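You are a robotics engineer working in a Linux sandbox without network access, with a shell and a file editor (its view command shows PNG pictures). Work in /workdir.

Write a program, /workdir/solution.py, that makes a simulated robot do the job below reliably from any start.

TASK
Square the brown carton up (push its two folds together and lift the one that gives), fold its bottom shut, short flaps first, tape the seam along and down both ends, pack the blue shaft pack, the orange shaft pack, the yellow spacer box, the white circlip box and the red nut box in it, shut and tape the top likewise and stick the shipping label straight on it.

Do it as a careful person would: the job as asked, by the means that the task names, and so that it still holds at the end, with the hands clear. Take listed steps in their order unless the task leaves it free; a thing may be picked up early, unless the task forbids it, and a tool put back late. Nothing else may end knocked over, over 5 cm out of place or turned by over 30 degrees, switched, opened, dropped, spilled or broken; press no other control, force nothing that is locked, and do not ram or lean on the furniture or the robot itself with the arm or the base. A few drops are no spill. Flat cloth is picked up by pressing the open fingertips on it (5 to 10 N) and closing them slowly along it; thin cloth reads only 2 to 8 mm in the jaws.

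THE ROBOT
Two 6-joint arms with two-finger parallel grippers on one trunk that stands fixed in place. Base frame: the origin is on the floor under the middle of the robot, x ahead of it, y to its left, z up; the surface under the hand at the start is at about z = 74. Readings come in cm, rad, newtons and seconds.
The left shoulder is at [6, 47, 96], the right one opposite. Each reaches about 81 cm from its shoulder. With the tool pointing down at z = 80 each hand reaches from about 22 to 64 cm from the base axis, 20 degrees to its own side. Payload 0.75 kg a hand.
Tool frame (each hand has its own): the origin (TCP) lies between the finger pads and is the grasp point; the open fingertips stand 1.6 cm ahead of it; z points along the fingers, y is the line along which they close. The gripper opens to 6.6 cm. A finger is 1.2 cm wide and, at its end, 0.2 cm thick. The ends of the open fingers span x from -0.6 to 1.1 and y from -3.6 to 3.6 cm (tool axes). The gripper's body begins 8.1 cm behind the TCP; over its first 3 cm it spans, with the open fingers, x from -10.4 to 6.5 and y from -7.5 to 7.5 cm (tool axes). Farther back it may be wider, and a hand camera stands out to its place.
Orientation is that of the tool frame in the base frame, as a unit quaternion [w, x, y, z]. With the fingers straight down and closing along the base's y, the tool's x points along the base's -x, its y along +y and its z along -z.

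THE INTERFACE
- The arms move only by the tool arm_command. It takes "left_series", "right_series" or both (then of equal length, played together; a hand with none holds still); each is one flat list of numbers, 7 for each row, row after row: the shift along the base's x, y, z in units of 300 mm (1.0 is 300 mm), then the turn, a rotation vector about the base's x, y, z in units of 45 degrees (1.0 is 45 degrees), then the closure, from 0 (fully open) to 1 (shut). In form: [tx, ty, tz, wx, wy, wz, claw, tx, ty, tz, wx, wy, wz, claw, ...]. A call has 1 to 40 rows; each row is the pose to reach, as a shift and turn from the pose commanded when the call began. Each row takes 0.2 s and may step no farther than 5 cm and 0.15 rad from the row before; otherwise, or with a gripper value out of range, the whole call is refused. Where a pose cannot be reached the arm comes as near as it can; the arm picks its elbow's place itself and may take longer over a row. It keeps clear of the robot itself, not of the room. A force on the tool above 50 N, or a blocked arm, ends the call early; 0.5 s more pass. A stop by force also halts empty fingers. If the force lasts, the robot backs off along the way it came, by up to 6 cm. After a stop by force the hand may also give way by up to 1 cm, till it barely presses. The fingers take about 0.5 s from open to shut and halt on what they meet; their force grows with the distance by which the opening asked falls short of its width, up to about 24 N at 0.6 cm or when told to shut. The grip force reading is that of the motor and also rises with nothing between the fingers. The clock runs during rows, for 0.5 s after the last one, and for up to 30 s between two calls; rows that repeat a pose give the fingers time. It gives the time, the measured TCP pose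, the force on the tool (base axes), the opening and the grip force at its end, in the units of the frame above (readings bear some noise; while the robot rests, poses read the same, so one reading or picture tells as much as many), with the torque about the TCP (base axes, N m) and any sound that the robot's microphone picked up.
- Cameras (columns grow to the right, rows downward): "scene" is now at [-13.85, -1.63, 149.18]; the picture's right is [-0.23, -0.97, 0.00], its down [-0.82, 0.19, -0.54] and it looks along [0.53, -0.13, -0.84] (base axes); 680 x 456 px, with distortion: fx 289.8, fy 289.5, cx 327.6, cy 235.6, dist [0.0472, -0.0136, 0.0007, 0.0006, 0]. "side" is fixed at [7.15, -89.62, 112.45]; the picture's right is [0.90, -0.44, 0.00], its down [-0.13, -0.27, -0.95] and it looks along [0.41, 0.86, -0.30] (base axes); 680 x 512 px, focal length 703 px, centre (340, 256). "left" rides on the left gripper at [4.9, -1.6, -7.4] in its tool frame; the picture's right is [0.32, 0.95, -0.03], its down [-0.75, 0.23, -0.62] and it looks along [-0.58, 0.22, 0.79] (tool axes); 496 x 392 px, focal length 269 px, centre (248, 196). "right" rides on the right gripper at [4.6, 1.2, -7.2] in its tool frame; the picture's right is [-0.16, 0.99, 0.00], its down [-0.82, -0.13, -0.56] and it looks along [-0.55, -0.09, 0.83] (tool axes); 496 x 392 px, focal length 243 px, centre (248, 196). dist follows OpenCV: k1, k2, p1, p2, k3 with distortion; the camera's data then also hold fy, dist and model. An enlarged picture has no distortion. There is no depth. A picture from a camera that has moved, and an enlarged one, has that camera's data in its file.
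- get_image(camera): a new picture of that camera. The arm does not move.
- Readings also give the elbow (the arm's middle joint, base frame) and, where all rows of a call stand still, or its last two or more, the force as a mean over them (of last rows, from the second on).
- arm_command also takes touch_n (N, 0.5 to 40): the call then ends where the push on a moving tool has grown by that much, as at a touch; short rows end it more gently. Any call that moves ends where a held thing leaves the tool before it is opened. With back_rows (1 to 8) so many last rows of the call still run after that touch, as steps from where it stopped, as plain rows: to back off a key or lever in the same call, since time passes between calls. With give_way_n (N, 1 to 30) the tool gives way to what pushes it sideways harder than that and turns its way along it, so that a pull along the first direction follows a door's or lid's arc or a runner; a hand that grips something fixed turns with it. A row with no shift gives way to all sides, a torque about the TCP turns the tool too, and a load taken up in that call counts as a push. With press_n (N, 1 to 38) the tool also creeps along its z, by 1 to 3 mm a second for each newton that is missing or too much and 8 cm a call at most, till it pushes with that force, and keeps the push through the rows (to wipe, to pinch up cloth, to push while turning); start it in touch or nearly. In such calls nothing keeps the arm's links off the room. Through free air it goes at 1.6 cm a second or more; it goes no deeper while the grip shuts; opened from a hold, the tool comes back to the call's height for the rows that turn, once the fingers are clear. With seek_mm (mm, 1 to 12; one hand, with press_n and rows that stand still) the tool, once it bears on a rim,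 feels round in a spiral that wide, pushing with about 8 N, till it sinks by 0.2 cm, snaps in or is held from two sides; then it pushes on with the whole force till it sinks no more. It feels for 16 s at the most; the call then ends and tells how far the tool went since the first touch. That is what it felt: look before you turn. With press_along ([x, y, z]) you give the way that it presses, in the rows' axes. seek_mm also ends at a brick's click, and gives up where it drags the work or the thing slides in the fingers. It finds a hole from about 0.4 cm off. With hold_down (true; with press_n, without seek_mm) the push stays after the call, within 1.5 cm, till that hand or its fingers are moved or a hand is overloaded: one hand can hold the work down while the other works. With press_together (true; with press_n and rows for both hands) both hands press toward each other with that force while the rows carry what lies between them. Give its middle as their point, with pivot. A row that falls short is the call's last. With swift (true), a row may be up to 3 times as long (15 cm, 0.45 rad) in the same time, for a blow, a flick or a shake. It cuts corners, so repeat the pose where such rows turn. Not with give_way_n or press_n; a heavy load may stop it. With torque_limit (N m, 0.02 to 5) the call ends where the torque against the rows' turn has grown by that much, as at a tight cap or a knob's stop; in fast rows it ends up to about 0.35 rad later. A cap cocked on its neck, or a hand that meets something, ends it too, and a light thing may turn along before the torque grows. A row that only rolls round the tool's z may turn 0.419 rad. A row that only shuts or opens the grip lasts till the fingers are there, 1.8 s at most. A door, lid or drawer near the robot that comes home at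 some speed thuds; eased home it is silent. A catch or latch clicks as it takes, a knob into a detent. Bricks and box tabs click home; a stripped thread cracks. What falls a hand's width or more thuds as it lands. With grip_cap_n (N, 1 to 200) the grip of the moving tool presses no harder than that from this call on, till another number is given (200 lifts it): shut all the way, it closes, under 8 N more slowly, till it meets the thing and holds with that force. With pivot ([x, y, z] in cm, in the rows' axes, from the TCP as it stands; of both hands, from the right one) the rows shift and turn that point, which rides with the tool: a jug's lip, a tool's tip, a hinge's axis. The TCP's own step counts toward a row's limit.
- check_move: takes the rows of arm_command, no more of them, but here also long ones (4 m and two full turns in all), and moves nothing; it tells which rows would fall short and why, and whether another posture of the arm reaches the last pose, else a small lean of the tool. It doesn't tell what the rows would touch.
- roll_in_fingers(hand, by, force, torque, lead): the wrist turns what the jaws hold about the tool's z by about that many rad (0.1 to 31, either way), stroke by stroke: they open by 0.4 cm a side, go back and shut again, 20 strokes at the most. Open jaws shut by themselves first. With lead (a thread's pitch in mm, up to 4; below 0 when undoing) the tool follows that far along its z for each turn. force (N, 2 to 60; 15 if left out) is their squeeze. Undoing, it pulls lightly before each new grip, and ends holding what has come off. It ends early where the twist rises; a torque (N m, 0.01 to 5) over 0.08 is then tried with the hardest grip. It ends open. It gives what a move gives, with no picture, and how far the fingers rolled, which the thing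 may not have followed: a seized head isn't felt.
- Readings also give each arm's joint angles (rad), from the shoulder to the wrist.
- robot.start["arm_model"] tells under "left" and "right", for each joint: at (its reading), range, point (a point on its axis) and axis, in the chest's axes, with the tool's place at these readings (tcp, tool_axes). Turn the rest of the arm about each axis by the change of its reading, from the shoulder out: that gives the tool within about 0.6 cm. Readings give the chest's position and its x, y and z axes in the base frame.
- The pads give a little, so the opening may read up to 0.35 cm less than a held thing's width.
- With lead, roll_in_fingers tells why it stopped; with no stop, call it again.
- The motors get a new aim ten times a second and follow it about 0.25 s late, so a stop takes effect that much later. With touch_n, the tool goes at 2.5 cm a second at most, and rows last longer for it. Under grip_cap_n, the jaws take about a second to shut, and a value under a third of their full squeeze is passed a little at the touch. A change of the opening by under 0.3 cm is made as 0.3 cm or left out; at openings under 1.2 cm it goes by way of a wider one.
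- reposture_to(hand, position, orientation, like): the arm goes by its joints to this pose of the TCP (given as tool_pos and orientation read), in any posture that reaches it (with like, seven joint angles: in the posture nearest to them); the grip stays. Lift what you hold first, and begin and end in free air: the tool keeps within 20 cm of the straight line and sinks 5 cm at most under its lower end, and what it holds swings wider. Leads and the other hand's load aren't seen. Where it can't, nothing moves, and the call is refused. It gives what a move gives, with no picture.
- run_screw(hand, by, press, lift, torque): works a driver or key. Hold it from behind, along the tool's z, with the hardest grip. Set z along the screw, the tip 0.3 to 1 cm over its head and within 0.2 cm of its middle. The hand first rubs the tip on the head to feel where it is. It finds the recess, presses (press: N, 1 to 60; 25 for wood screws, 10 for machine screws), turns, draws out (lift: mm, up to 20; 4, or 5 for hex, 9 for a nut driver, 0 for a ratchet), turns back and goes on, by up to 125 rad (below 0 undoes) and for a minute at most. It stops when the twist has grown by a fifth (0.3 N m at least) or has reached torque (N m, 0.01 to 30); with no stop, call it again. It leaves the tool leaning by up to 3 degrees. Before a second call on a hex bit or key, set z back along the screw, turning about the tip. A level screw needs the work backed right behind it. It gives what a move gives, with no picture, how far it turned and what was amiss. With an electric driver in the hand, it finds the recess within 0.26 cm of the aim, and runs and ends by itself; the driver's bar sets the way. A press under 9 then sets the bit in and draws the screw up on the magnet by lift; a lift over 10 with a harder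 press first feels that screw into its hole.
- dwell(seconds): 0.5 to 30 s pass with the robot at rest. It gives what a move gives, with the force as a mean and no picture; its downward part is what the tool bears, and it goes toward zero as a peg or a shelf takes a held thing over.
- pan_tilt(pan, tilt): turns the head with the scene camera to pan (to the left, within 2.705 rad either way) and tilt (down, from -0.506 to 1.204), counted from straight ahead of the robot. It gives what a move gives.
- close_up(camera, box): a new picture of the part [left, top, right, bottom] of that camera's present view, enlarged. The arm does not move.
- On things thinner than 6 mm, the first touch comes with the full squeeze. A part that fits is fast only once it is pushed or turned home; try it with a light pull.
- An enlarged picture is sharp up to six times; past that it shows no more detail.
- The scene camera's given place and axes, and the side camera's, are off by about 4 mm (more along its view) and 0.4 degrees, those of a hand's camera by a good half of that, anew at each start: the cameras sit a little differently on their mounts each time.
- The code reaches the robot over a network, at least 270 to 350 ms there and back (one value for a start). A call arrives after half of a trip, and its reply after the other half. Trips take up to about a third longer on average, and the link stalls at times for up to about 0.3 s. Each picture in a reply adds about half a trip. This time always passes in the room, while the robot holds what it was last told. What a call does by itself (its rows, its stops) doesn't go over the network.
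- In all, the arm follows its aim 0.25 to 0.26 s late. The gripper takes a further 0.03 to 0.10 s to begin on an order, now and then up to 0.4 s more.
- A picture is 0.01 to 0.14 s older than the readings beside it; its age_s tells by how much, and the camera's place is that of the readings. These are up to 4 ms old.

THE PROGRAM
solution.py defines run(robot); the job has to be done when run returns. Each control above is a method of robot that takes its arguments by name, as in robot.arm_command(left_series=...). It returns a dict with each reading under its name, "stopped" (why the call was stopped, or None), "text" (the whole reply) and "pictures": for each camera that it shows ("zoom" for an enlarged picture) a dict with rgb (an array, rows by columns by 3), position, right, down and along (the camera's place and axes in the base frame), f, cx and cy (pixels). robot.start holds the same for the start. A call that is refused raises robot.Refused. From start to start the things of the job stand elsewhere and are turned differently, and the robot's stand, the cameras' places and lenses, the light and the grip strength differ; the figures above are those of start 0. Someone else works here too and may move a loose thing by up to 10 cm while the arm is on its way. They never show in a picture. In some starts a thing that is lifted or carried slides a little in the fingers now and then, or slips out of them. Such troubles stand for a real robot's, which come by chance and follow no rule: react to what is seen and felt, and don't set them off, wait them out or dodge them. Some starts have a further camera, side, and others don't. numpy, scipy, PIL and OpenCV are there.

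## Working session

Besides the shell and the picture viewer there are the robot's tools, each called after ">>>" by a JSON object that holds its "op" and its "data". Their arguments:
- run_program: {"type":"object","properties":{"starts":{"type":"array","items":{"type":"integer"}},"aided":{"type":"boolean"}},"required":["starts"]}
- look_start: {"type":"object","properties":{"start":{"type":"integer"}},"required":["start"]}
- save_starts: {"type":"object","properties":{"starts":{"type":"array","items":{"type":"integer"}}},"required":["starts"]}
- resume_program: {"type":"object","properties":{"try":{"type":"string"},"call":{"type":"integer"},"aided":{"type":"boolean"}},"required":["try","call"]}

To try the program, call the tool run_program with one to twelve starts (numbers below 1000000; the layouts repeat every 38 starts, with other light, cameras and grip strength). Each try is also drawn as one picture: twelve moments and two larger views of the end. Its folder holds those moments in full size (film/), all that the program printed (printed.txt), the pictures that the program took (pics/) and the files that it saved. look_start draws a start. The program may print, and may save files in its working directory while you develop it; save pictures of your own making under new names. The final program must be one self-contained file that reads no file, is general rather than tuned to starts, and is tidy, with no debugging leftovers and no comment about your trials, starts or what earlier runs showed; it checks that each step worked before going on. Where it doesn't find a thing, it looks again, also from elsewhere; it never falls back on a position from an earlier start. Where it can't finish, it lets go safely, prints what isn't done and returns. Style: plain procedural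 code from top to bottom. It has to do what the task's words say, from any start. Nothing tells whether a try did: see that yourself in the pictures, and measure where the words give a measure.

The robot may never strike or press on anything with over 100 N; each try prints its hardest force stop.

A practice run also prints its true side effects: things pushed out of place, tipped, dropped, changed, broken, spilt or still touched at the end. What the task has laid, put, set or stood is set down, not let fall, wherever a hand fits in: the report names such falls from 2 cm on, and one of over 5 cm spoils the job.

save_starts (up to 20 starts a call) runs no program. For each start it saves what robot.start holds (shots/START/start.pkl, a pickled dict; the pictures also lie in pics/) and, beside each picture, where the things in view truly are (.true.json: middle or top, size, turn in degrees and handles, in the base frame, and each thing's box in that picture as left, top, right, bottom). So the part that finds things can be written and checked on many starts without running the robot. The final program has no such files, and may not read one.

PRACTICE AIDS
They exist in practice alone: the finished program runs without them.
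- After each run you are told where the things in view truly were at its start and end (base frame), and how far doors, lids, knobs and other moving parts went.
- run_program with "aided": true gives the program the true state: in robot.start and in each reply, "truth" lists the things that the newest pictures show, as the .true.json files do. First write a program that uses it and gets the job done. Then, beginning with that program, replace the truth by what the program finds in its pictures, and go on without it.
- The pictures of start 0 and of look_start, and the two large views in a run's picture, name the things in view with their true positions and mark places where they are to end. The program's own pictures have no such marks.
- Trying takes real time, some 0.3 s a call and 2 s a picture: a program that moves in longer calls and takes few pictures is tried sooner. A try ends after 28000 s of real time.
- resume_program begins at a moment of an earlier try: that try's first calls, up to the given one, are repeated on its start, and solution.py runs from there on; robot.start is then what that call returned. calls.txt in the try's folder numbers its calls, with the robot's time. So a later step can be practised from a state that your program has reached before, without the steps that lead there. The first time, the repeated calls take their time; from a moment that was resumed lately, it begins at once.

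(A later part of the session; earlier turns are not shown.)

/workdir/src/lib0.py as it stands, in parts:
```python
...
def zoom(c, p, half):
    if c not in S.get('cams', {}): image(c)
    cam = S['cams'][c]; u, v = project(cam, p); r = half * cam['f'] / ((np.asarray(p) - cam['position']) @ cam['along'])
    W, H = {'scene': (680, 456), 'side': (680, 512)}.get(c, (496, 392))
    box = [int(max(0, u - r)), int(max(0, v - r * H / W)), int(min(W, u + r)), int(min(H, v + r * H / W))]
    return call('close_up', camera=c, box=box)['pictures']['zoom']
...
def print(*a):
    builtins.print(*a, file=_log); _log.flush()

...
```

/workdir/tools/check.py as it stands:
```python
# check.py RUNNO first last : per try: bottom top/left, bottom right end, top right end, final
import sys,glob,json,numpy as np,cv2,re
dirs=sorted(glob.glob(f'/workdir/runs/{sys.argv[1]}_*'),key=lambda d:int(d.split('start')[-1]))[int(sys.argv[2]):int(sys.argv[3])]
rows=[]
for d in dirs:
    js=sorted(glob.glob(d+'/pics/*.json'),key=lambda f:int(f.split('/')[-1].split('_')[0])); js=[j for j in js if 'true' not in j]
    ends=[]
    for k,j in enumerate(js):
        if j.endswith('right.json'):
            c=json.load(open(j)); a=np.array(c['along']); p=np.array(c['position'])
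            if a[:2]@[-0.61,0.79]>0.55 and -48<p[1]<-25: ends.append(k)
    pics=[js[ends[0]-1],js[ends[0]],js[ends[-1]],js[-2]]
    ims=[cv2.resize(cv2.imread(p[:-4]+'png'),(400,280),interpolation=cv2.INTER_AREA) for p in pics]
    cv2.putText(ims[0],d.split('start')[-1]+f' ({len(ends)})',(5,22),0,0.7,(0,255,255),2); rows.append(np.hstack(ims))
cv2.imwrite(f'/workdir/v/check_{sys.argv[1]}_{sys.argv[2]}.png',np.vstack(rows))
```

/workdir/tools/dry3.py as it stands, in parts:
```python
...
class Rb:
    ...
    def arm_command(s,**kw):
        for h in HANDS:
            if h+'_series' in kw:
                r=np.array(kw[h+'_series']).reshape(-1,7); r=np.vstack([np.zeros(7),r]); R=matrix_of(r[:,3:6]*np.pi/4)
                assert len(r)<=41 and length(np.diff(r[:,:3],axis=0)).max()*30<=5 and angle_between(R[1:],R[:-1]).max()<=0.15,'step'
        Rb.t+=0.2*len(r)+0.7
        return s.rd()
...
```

View /workdir/v/check_124_0.png

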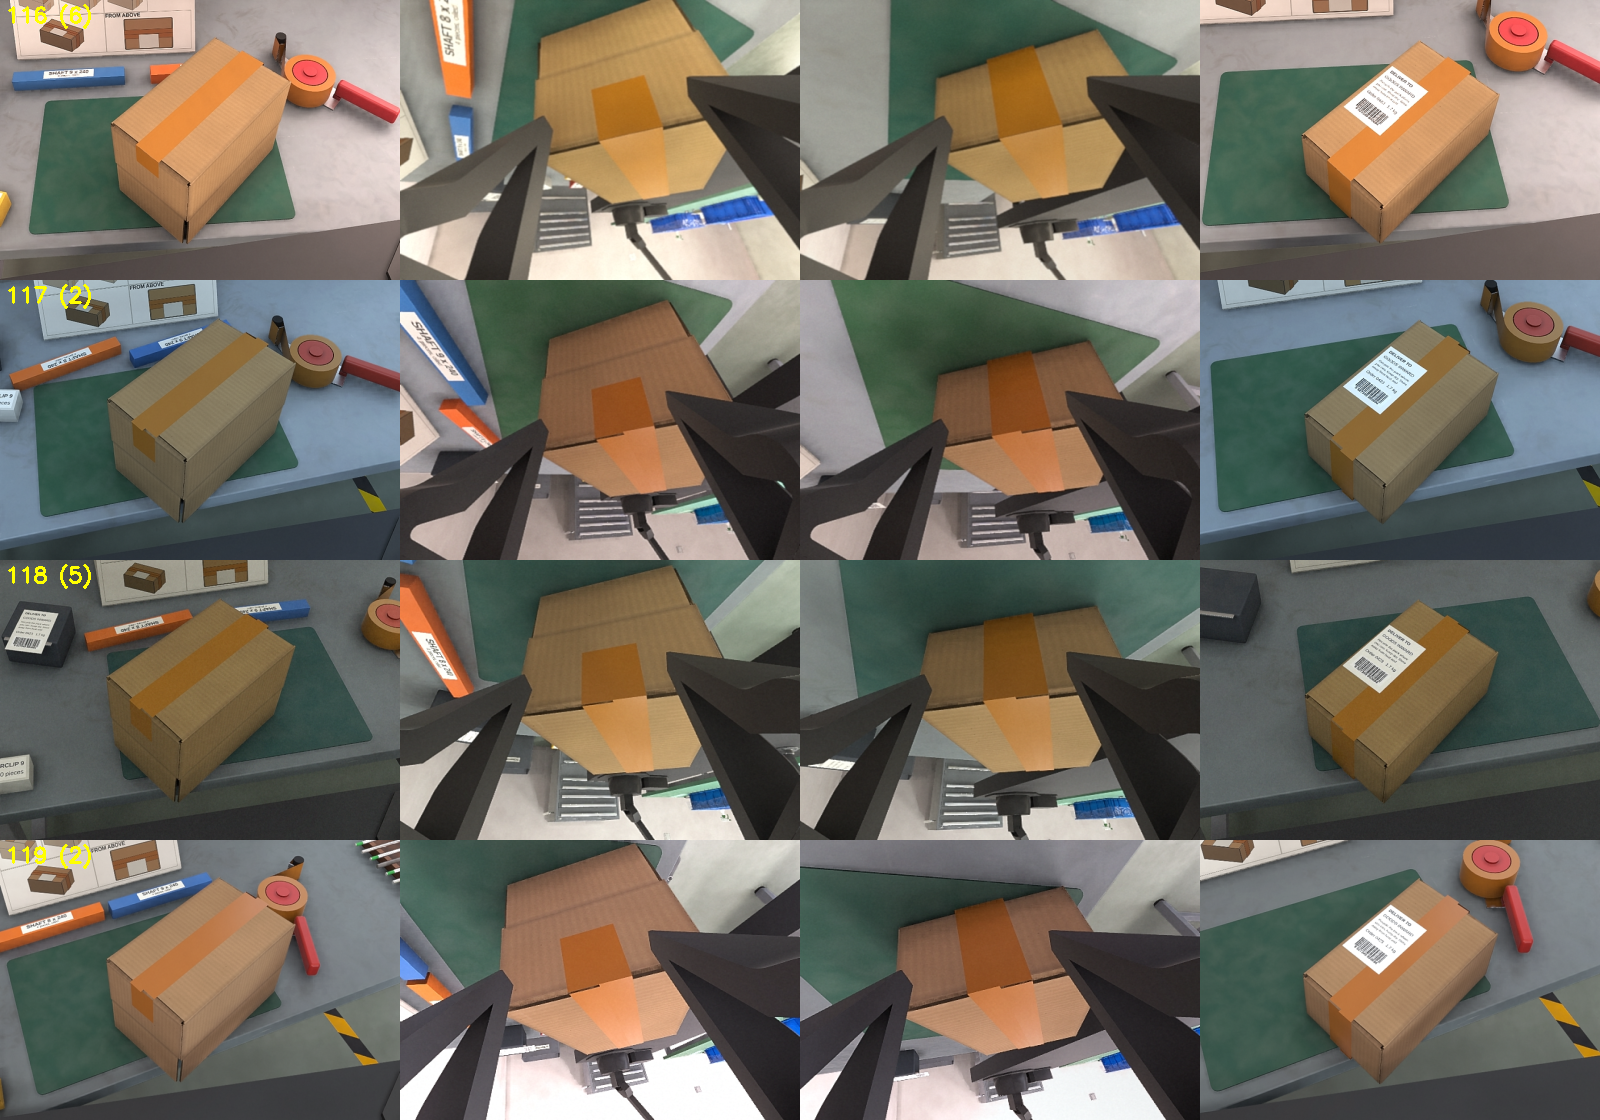

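View /workdir/v/check_124_4.png

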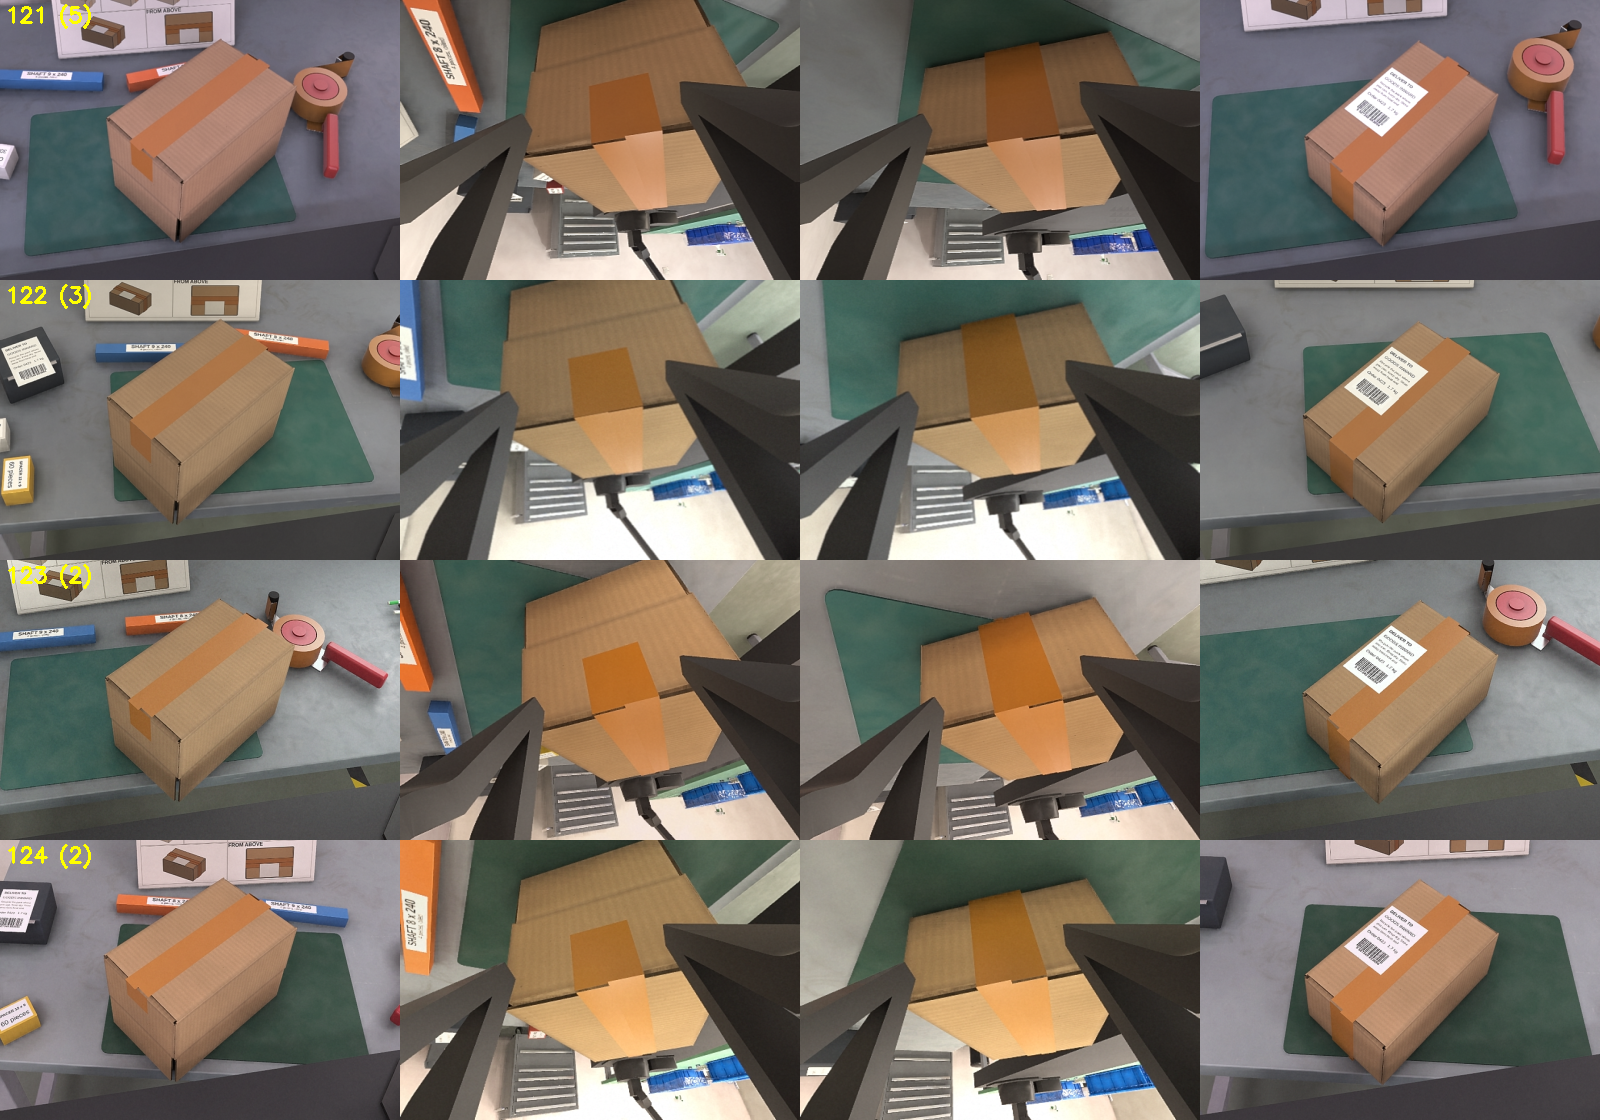

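View /workdir/v/check_124_8.png

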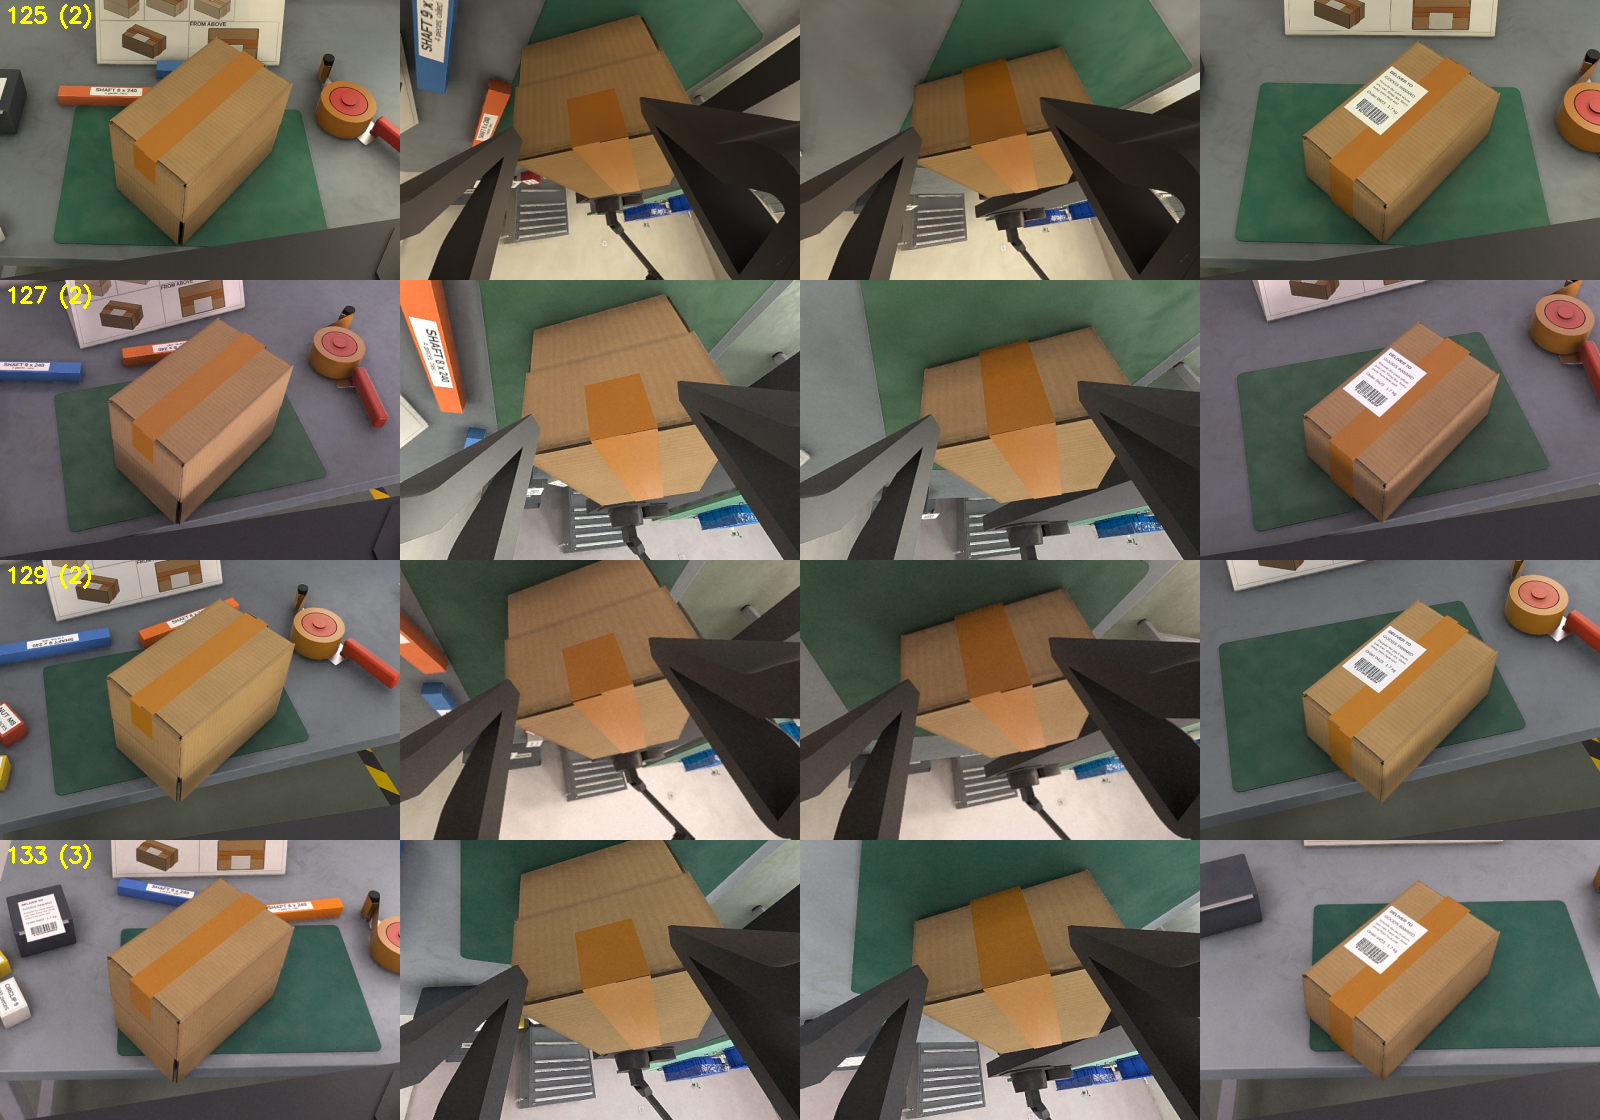

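```bash
cd /workdir; python3 - <<'EOF'
import glob,cv2,numpy as np,json
d='/workdir/runs/124_start125'
ps=sorted(glob.glob(d+'/pics/*zoom.png'),key=lambda f:int(f.split('/')[-1].split('_')[0]))
sel=[p for p in ps if 545<int(p.split('/')[-1].split('_')[0])<615][-12:]
ims=[]
for p in sel:
    im=cv2.resize(cv2.imread(p),(400,268),interpolation=cv2.INTER_AREA); cv2.putText(im,p.split('/')[-1][:3],(5,22),0,0.7,(0,255,255),2); ims.append(im)
ims+=[ims[0]*0]*(-len(ims)%4)
cv2.imwrite('/workdir/v/red125.png',np.vstack([np.hstack(ims[k:k+4]) for k in range(0,len(ims),4)]))
z=sorted(glob.glob('/workdir/runs/124_start116/pics/*zoom.png'),key=lambda f:int(f.split('/')[-1].split('_')[0]))
print(z[:3]); print(glob.glob('/workdir/v/*leaf*'))
EOF
```

```text
['/workdir/runs/124_start116/pics/009_zoom.png', '/workdir/runs/124_start116/pics/010_zoom.png', '/workdir/runs/124_start116/pics/011_zoom.png']
[]
```

View /workdir/v/red125.png

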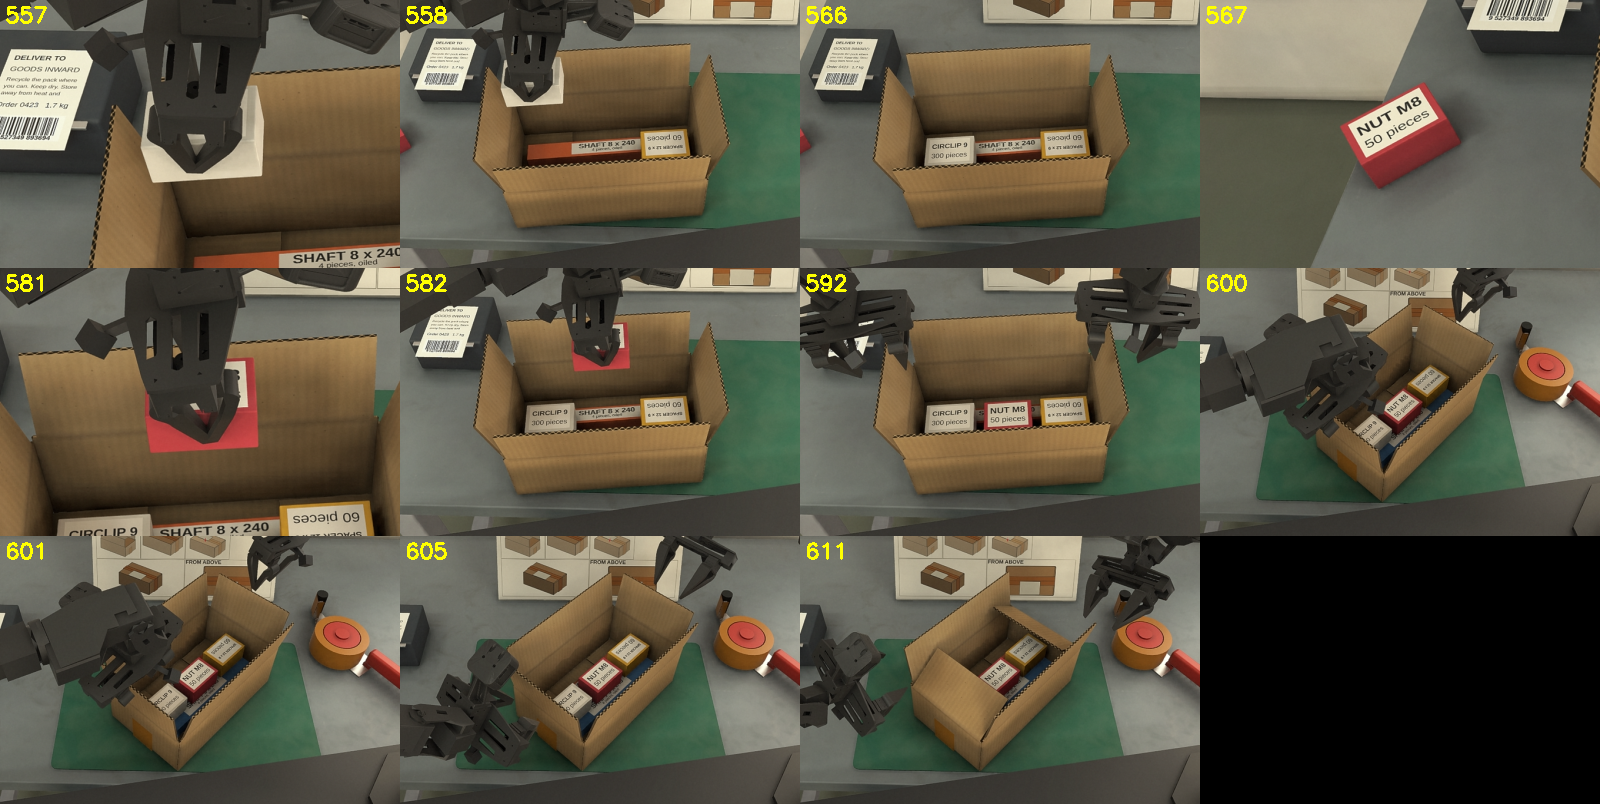

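```bash
cd /workdir; cp /tmp/sol_124.py exp/sol_124.py; cat > solution.py <<'EOF'
def run(robot):
    for k in range(10):
        r = robot.close_up(camera="scene", box=[430, 120, 670, 281])
        g = [t for t in r.get("truth") or [] if "gun" in t["name"]]
        print(k, [(t["centre"], t["yaw"], t.get("tilt"), t.get("foot_top_z")) for t in g])
        r = robot.arm_command(right_series=[0, 0, -1 / 30, 0, 0, 0, 1])
        print("  ", r["right_tool_pos"], r["right_width"], r["right_wrist_force"], (r["stopped"] or "")[:70])
EOF
```

```text
(no output)
```

>>> {"op": "resume_program", "data": {"try": "124_start118", "call": 705, "aided": true}}

```text
start 118: the program ran to its end; ended at 1686 s after 20 calls; force stops 0; side effects: none; picture: runs/125_start118/film.png
truly, at the start (base frame, cm): blue shaft pack middle [65.5, -36.8, 76.4], turned 90.0 degrees; brown carton inside top [44.1, -19.8, 83.5], turned -90.0 degrees; orange shaft pack middle [64.5, -9.1, 76.4], turned 99.0 degrees; yellow spacer box middle [41.3, 10.6, 76.9], turned 6.0 degrees; white circlip box middle [47.6, 3.0, 76.9], turned 9.0 degrees; red nut box middle [32.8, 11.8, 76.9], turned -74.0 degrees; shipping label middle [61.3, 13.5, 82.5], turned -108.0 degrees; brown carton back bottom flap middle [39.4, -35.8, 76.3], turned to 0.0 degrees (shut 90.0, open 0.0); brown carton front bottom flap middle [39.5, -19.8, 75.4], turned to 0.0 degrees (shut 90.0, open 0.0); brown carton back wall middle [48.5, -35.8, 76.3], turned to 178.0 degrees (shut 90.0, open 0.0); brown carton right bottom flap middle [39.7, -41.3, 75.6], turned to -0.0 degrees (shut 90.0, open 0.0); brown carton left bottom flap middle [39.9, -14.3, 76.0], turned to 0.0 degrees (shut 90.0, open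 0.0); brown carton right wall middle [48.5, -41.3, 75.6], turned to 2.0 degrees (shut 90.0, open 0.0); brown carton left wall middle [48.6, -14.3, 76.0], turned to 2.0 degrees (shut 90.0, open 0.0); brown carton back top flap middle [57.6, -35.9, 76.3], turned to 0.0 degrees (shut 90.0, open 0.0); brown carton front top flap middle [57.7, -19.9, 75.4], turned to 0.0 degrees (shut 90.0, open 0.0)
truly, at the end (base frame, cm): blue shaft pack middle [35.6, -18.6, 77.3], turned -52.0 degrees; brown carton inside top [38.0, -17.0, 76.0], turned -52.0 degrees; orange shaft pack middle [39.9, -15.3, 77.3], turned 128.0 degrees; yellow spacer box middle [33.1, -9.9, 80.6], turned -52.0 degrees; white circlip box middle [43.6, -23.2, 80.6], turned -51.0 degrees; red nut box middle [38.0, -16.9, 80.6], turned 128.0 degrees; shipping label middle [61.3, 13.5, 82.5], turned -108.0 degrees; red tape gun middle [52.9, -70.2, 77.9], turned 21.0 degrees; green-tipped shaft middle [49.0, -100.6, 77.2], turned 91.0 degrees; green-tipped shaft middle [45.9, -100.6, 77.2], turned -89.0 degrees; green-tipped shaft middle [52.1, -100.9, 77.2], turned -89.0 degrees; long shaft rest middle [55.1, -100.7, 76.2], turned -89.0 degrees; white comb middle [34.1, -98.6, 76.1], turned 2.0 degrees; card holder middle [39.9, -101.0, 76.0], turned -89.0 degrees; green-tipped shaft middle [58.2, -100.7, 77.2], turned -89.0 degrees; green-tipped shaft middle [61.3, -100.3, 77.2], turned 91.0 degrees
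truly, parts that move: brown carton back bottom flap turns from 90 (shut) to 0 (open) degrees: 0 at the start, 0 to 90.3 on the way, 90 at the end; brown carton front bottom flap turns from 90 (shut) to 0 (open) degrees: 0 at the start, 0 to 90.3 on the way, 90 at the end; brown carton back wall turns from 90 (shut) to 0 (open) degrees: 178 at the start, 45 to 178 on the way, 88.7 at the end; brown carton right bottom flap turns from 90 (shut) to 0 (open) degrees: -0 at the start, -14.9 to 108.9 on the way, 89.7 at the end; brown carton left bottom flap turns from 90 (shut) to 0 (open) degrees: 0 at the start, -14.7 to 104.6 on the way, 89.7 at the end; brown carton right wall turns from 90 (shut) to 0 (open) degrees: 2 at the start, 2 to 135 on the way, 91.3 at the end; brown carton left wall turns from 90 (shut) to 0 (open) degrees: 2 at the start, 2 to 135 on the way, 91.3 at the end; brown carton back top flap turns from 90 (shut) to 0 (open) degrees: 0 at the start, -9.2 to 90.3 on the way, 90.2 at the end
0 [([53.0, -65.8, 86.5], 4.0, 14, [79.9, 93.1])]
   [48.14, -68.84, 86.42] 2.18 [1.9, -1.3, 0.1] 
1 [([53.1, -65.9, 85.5], 4.0, 14, [78.9, 92.0])]
   [48.14, -68.88, 85.37] 2.18 [1.8, -2.5, 0.5] 
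2 [([53.1, -65.9, 84.5], 4.0, 14, [77.9, 91.0])]
   [48.11, -68.91, 84.37] 2.18 [2.0, -1.2, 0.3] 
3 [([53.1, -65.9, 83.4], 4.0, 14, [76.9, 90.0])]
   [48.26, -69.07, 83.78] 0.0 [0.7, 0.2, -1.3] stopped in row 1 (right hand): the held thing left the tool; the comma
4 [([52.1, -70.2, 77.9], 22.0, 0, [75.0, 80.8])]
   [48.48, -69.19, 83.56] 0.0 [0.7, -0.4, 3.8] 
5 [([52.1, -70.2, 77.9], 22.0, 0, [75.0, 80.8])]
   [48.52, -69.2, 82.61] 0.0 [1.6, -1.1, 3.7] 
6 [([52.1, -70.2, 77.9], 22.0, 0, [75.0, 80.8])]
   [48.54, -69.19, 81.64] 0.0 [1.1, -1.4, 4.2] 
7 [([52.1, -70.2, 77.9], 22.0, 0, [75.0, 80.8])]
   [48.78, -69.32, 81.39] 0.0 [-2.1, 0.3, 11.7] 
8 [([52.6, -70.2, 77.9], 21.0, 0, [75.0, 80.8])]
   [48.47, -69.14, 79.47] 0.0 [-0.3, 0.3, 3.2] 
9 [([52.9, -70.2, 77.9], 21.0, 0, [75.0, 80.8])]
   [48.42, -69.11, 78.5] 0.0 [-0.9, 0.4, 3.4]
```

```bash
cd /workdir && cp exp/sol_124.py solution.py && python3 - <<'EOF'
import glob,cv2,numpy as np
ps=sorted(glob.glob('/workdir/runs/125_start118/pics/*zoom.png'),key=lambda f:int(f.split('/')[-1].split('_')[0]))[-10:]
cv2.imwrite('/workdir/v/gun118.png',np.hstack([cv2.resize(cv2.imread(ps[k]),(544,365),interpolation=cv2.INTER_AREA) for k in (3,4)]))
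EOF
```

```text
(no output)
```

View /workdir/v/gun118.png

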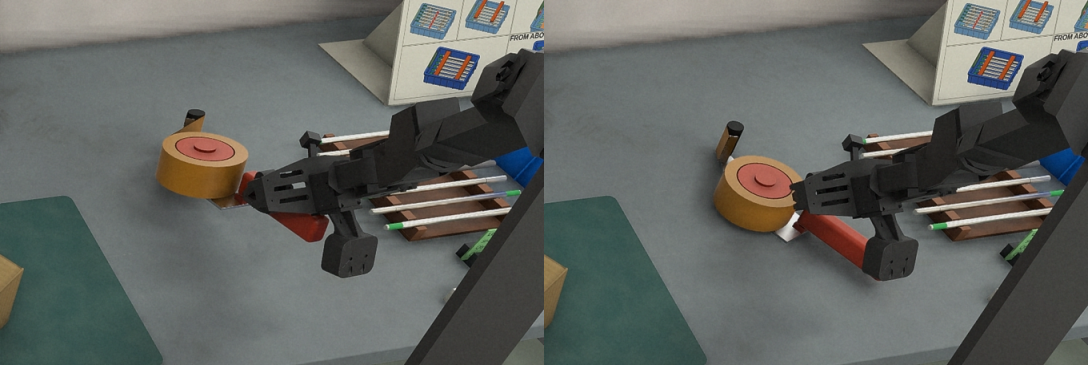

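```bash
cd /workdir && cmp solution.py exp/sol_124.py && echo "final build in place"
```

```text
final build in place
```

>>> {"op": "run_program", "data": {"starts": [153,166,169,170,172,173,174,175,177,178,179,180]}}

```text
start 153: the program ran to its end; ended at 1860 s after 760 calls; force stops 0; side effects: none; picture: runs/126_start153/film.png
truly, at the start (base frame, cm): brown carton middle [45.8, -4.9, 74.0], turned -81.0 degrees; blue shaft pack middle [68.5, -23.2, 75.0], turned -75.0 degrees; brown carton inside top [41.4, -5.6, 82.2], turned -81.0 degrees; orange shaft pack middle [62.5, 7.3, 75.0], turned -80.0 degrees; yellow spacer box middle [38.8, 33.4, 75.5], turned -100.0 degrees; white circlip box middle [30.9, 21.8, 75.5], turned -109.0 degrees; red nut box middle [41.2, 18.1, 75.5], turned -128.0 degrees; shipping label middle [50.2, 29.2, 81.2], turned -81.0 degrees; brown carton left bottom flap middle [36.3, -0.8, 74.7], turned to 0.0 degrees (shut 90.0, open 0.0); brown carton front bottom flap middle [36.8, -6.3, 74.0], turned to 0.0 degrees (shut 90.0, open 0.0); brown carton left wall middle [44.9, 0.6, 74.7], turned to 2.0 degrees (shut 90.0, open 0.0); brown carton back bottom flap middle [39.3, -22.1, 75.0], turned to 0.0 degrees (shut 90.0, open 0.0); brown carton back wall middle [48.3, -20.7, 75.0], turned to 178.0 degrees (shut 90.0, open 0.0); label feeder middle [52.7, 29.7, 77.4], turned -81.0 degrees; brown carton left top flap middle [53.6, 1.9, 74.7], turned to 0.0 degrees (shut 90.0, open 0.0); brown carton right bottom flap middle [40.6, -27.5, 74.3], turned to -0.0 degrees (shut 90.0, open 0.0)
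truly, at the end (base frame, cm): brown carton middle [45.1, -12.1, 79.1], turned -52.0 degrees; blue shaft pack middle [36.3, -18.8, 76.0], turned -51.0 degrees; brown carton inside top [38.6, -17.1, 74.6], turned -52.0 degrees; orange shaft pack middle [40.3, -15.2, 76.0], turned -53.0 degrees; yellow spacer box middle [44.0, -23.7, 79.2], turned 128.0 degrees; white circlip box middle [33.5, -10.1, 79.2], turned 128.0 degrees; red nut box middle [38.6, -17.1, 79.2], turned 128.0 degrees; shipping label middle [41.6, -14.4, 84.3], turned -141.0 degrees
truly, parts that move: brown carton left bottom flap turns from 90 (shut) to 0 (open) degrees: 0 at the start, -14.2 to 103.9 on the way, 89.7 at the end; brown carton front bottom flap turns from 90 (shut) to 0 (open) degrees: 0 at the start, -0.5 to 90.3 on the way, 90 at the end; brown carton left wall turns from 90 (shut) to 0 (open) degrees: 2 at the start, 2 to 98.7 on the way, 91.4 at the end; brown carton back bottom flap turns from 90 (shut) to 0 (open) degrees: 0 at the start, -0.7 to 90.3 on the way, 90 at the end; brown carton back wall turns from 90 (shut) to 0 (open) degrees: 178 at the start, 45 to 178 on the way, 88.5 at the end; brown carton left top flap turns from 90 (shut) to 0 (open) degrees: 0 at the start, -15.4 to 103.3 on the way, 89.9 at the end; brown carton right bottom flap turns from 90 (shut) to 0 (open) degrees: -0 at the start, -10.2 to 110.2 on the way, 89.7 at the end; brown carton front top flap turns from 90 (shut) to 0 (open) degrees: 0 at the start, -9.1 to 90.3 on the way, 90.2 at the end
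Trouble in packing the orange shaft pack: the red nut box was moved.

start 166: the program ran to its end; ended at 1564 s after 641 calls; force stops 0; side effects: none; picture: runs/126_start166/film.png
truly, at the start (base frame, cm): brown carton middle [45.3, -5.0, 73.4], turned -94.0 degrees; blue shaft pack middle [61.6, 8.1, 74.4], turned -77.0 degrees; brown carton inside top [40.8, -4.7, 81.6], turned -94.0 degrees; orange shaft pack middle [65.4, -22.2, 74.4], turned -82.0 degrees; yellow spacer box middle [42.4, 28.3, 75.0], turned -28.0 degrees; white circlip box middle [39.8, 38.7, 75.0], turned -16.0 degrees; red nut box middle [29.1, 29.7, 75.0], turned 133.0 degrees; shipping label middle [63.6, 29.4, 80.5], turned -68.0 degrees; brown carton front bottom flap middle [36.1, -4.4, 73.4], turned to 0.0 degrees (shut 90.0, open 0.0); brown carton left bottom flap middle [36.9, 1.1, 74.1], turned to 0.0 degrees (shut 90.0, open 0.0); brown carton back bottom flap middle [35.1, -20.3, 74.3], turned to 0.0 degrees (shut 90.0, open 0.0); brown carton left wall middle [45.6, 0.5, 74.1], turned to 2.0 degrees (shut 90.0, open 0.0); brown carton back wall middle [44.2, -20.9, 74.3], turned to 178.0 degrees (shut 90.0, open 0.0); brown carton right bottom flap middle [35.2, -25.9, 73.7], turned to -0.0 degrees (shut 90.0, open 0.0); brown carton right wall middle [43.9, -26.5, 73.7], turned to 2.0 degrees (shut 90.0, open 0.0); brown carton front top flap middle [54.4, -5.6, 73.4], turned to 0.0 degrees (shut 90.0, open 0.0)
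truly, at the end (base frame, cm): brown carton middle [44.4, -12.0, 78.4], turned -53.0 degrees; blue shaft pack middle [40.1, -15.1, 75.3], turned -55.0 degrees; brown carton inside top [37.9, -16.9, 74.0], turned -53.0 degrees; orange shaft pack middle [35.9, -18.6, 75.3], turned 126.0 degrees; yellow spacer box middle [43.4, -24.1, 78.7], turned -53.0 degrees; white circlip box middle [33.0, -10.5, 78.7], turned -52.0 degrees; red nut box middle [38.1, -17.2, 78.7], turned 127.0 degrees; shipping label middle [40.9, -14.6, 83.7], turned -142.0 degrees
truly, parts that move: brown carton front bottom flap turns from 90 (shut) to 0 (open) degrees: 0 at the start, 0 to 90.3 on the way, 90 at the end; brown carton left bottom flap turns from 90 (shut) to 0 (open) degrees: 0 at the start, -14 to 101.4 on the way, 89.7 at the end; brown carton back bottom flap turns from 90 (shut) to 0 (open) degrees: 0 at the start, -0.6 to 90.3 on the way, 90 at the end; brown carton left wall turns from 90 (shut) to 0 (open) degrees: 2 at the start, 2 to 98.4 on the way, 88.9 at the end; brown carton back wall turns from 90 (shut) to 0 (open) degrees: 178 at the start, 45 to 178 on the way, 91.1 at the end; brown carton right bottom flap turns from 90 (shut) to 0 (open) degrees: -0 at the start, -9.7 to 109.4 on the way, 89.7 at the end; brown carton right wall turns from 90 (shut) to 0 (open) degrees: 2 at the start, 2 to 135 on the way, 88.9 at the end; brown carton front top flap turns from 90 (shut) to 0 (open) degrees: 0 at the start, -9.8 to 90.3 on the way, 90.2 at the end
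Trouble in packing the red nut box: the red nut box was moved.

start 169: the program ran to its end; ended at 2031 s after 838 calls; force stops 0; side effects: none; picture: runs/126_start169/film.png
truly, at the start (base frame, cm): blue shaft pack middle [64.0, -22.3, 76.3], turned 103.0 degrees; brown carton inside top [35.4, -7.5, 83.4], turned -85.0 degrees; orange shaft pack middle [62.1, 11.0, 76.3], turned -84.0 degrees; yellow spacer box middle [32.0, 18.1, 76.8], turned -3.0 degrees; white circlip box middle [37.8, 31.8, 76.8], turned 14.0 degrees; red nut box middle [44.1, 17.8, 76.8], turned -136.0 degrees; shipping label middle [49.2, 30.8, 82.4], turned -85.0 degrees; brown carton back wall middle [41.4, -23.0, 76.2], turned to 178.0 degrees (shut 90.0, open 0.0); label feeder middle [51.8, 31.0, 78.6], turned -85.0 degrees; brown carton back bottom flap middle [32.3, -23.9, 76.2], turned to 0.0 degrees (shut 90.0, open 0.0); brown carton front bottom flap middle [30.8, -7.9, 75.2], turned to 0.0 degrees (shut 90.0, open 0.0); brown carton back top flap middle [50.5, -22.1, 76.2], turned to 0.0 degrees (shut 90.0, open 0.0); brown carton right wall middle [41.9, -28.5, 75.5], turned to 2.0 degrees (shut 90.0, open 0.0); brown carton left wall middle [39.3, -1.6, 75.9], turned to 2.0 degrees (shut 90.0, open 0.0); brown carton front top flap middle [49.0, -6.2, 75.2], turned to 0.0 degrees (shut 90.0, open 0.0); brown carton right bottom flap middle [33.2, -29.3, 75.5], turned to -0.0 degrees (shut 90.0, open 0.0)
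truly, at the end (base frame, cm): brown carton middle [44.3, -11.8, 80.3], turned -54.0 degrees; blue shaft pack middle [39.8, -14.9, 77.2], turned -54.0 degrees; brown carton inside top [37.7, -16.7, 75.8], turned -54.0 degrees; orange shaft pack middle [35.5, -18.0, 77.2], turned -53.0 degrees; yellow spacer box middle [42.7, -23.7, 80.5], turned -54.0 degrees; white circlip box middle [32.7, -10.0, 80.5], turned 126.0 degrees; red nut box middle [37.6, -16.9, 80.5], turned 126.0 degrees; shipping label middle [40.7, -14.4, 85.5], turned -143.0 degrees; red tape gun middle [48.6, -53.1, 77.8], turned -3.0 degrees
truly, parts that move: brown carton back wall turns from 90 (shut) to 0 (open) degrees: 178 at the start, 45 to 178 on the way, 88 at the end; brown carton back bottom flap turns from 90 (shut) to 0 (open) degrees: 0 at the start, -0.2 to 90.3 on the way, 90 at the end; brown carton front bottom flap turns from 90 (shut) to 0 (open) degrees: 0 at the start, 0 to 90.3 on the way, 90 at the end; brown carton back top flap turns from 90 (shut) to 0 (open) degrees: 0 at the start, -9.8 to 90.3 on the way, 90.1 at the end; brown carton right wall turns from 90 (shut) to 0 (open) degrees: 2 at the start, 2 to 135 on the way, 92 at the end; brown carton left wall turns from 90 (shut) to 0 (open) degrees: 2 at the start, 2 to 99 on the way, 92 at the end; brown carton front top flap turns from 90 (shut) to 0 (open) degrees: 0 at the start, -9.7 to 90.3 on the way, 90.2 at the end; brown carton right bottom flap turns from 90 (shut) to 0 (open) degrees: -0 at the start, -15.9 to 109.7 on the way, 89.7 at the end
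Trouble in packing the blue shaft pack: the blue shaft pack is too heavy at this reach.

start 170: the program ran to its end; ended at 813 s after 327 calls; force stops 0; side effects: none; picture: runs/126_start170/film.png
truly, at the start (base frame, cm): brown carton middle [45.3, -2.2, 75.3], turned -93.0 degrees; blue shaft pack middle [66.9, 10.7, 76.3], turned 87.0 degrees; brown carton inside top [40.9, -1.9, 83.5], turned -93.0 degrees; orange shaft pack middle [68.2, -20.2, 76.3], turned -88.0 degrees; yellow spacer box middle [34.3, 21.1, 76.7], turned 40.0 degrees; white circlip box middle [42.2, 34.2, 76.7], turned -139.0 degrees; red nut box middle [51.0, 41.7, 76.7], turned -150.0 degrees; shipping label middle [54.0, 30.7, 82.4], turned -102.0 degrees; label feeder middle [56.6, 30.2, 78.7], turned -102.0 degrees; brown carton front bottom flap middle [36.2, -1.7, 75.3], turned to 0.0 degrees (shut 90.0, open 0.0); brown carton left bottom flap middle [36.9, 3.8, 76.0], turned to 0.0 degrees (shut 90.0, open 0.0); brown carton back bottom flap middle [35.3, -17.6, 76.2], turned to 0.0 degrees (shut 90.0, open 0.0); brown carton left wall middle [45.6, 3.3, 76.0], turned to 2.0 degrees (shut 90.0, open 0.0); brown carton back wall middle [44.4, -18.1, 76.2], turned to 178.0 degrees (shut 90.0, open 0.0); brown carton front top flap middle [54.4, -2.7, 75.3], turned to 0.0 degrees (shut 90.0, open 0.0); brown carton left top flap middle [54.3, 2.9, 76.0], turned to 0.0 degrees (shut 90.0, open 0.0)
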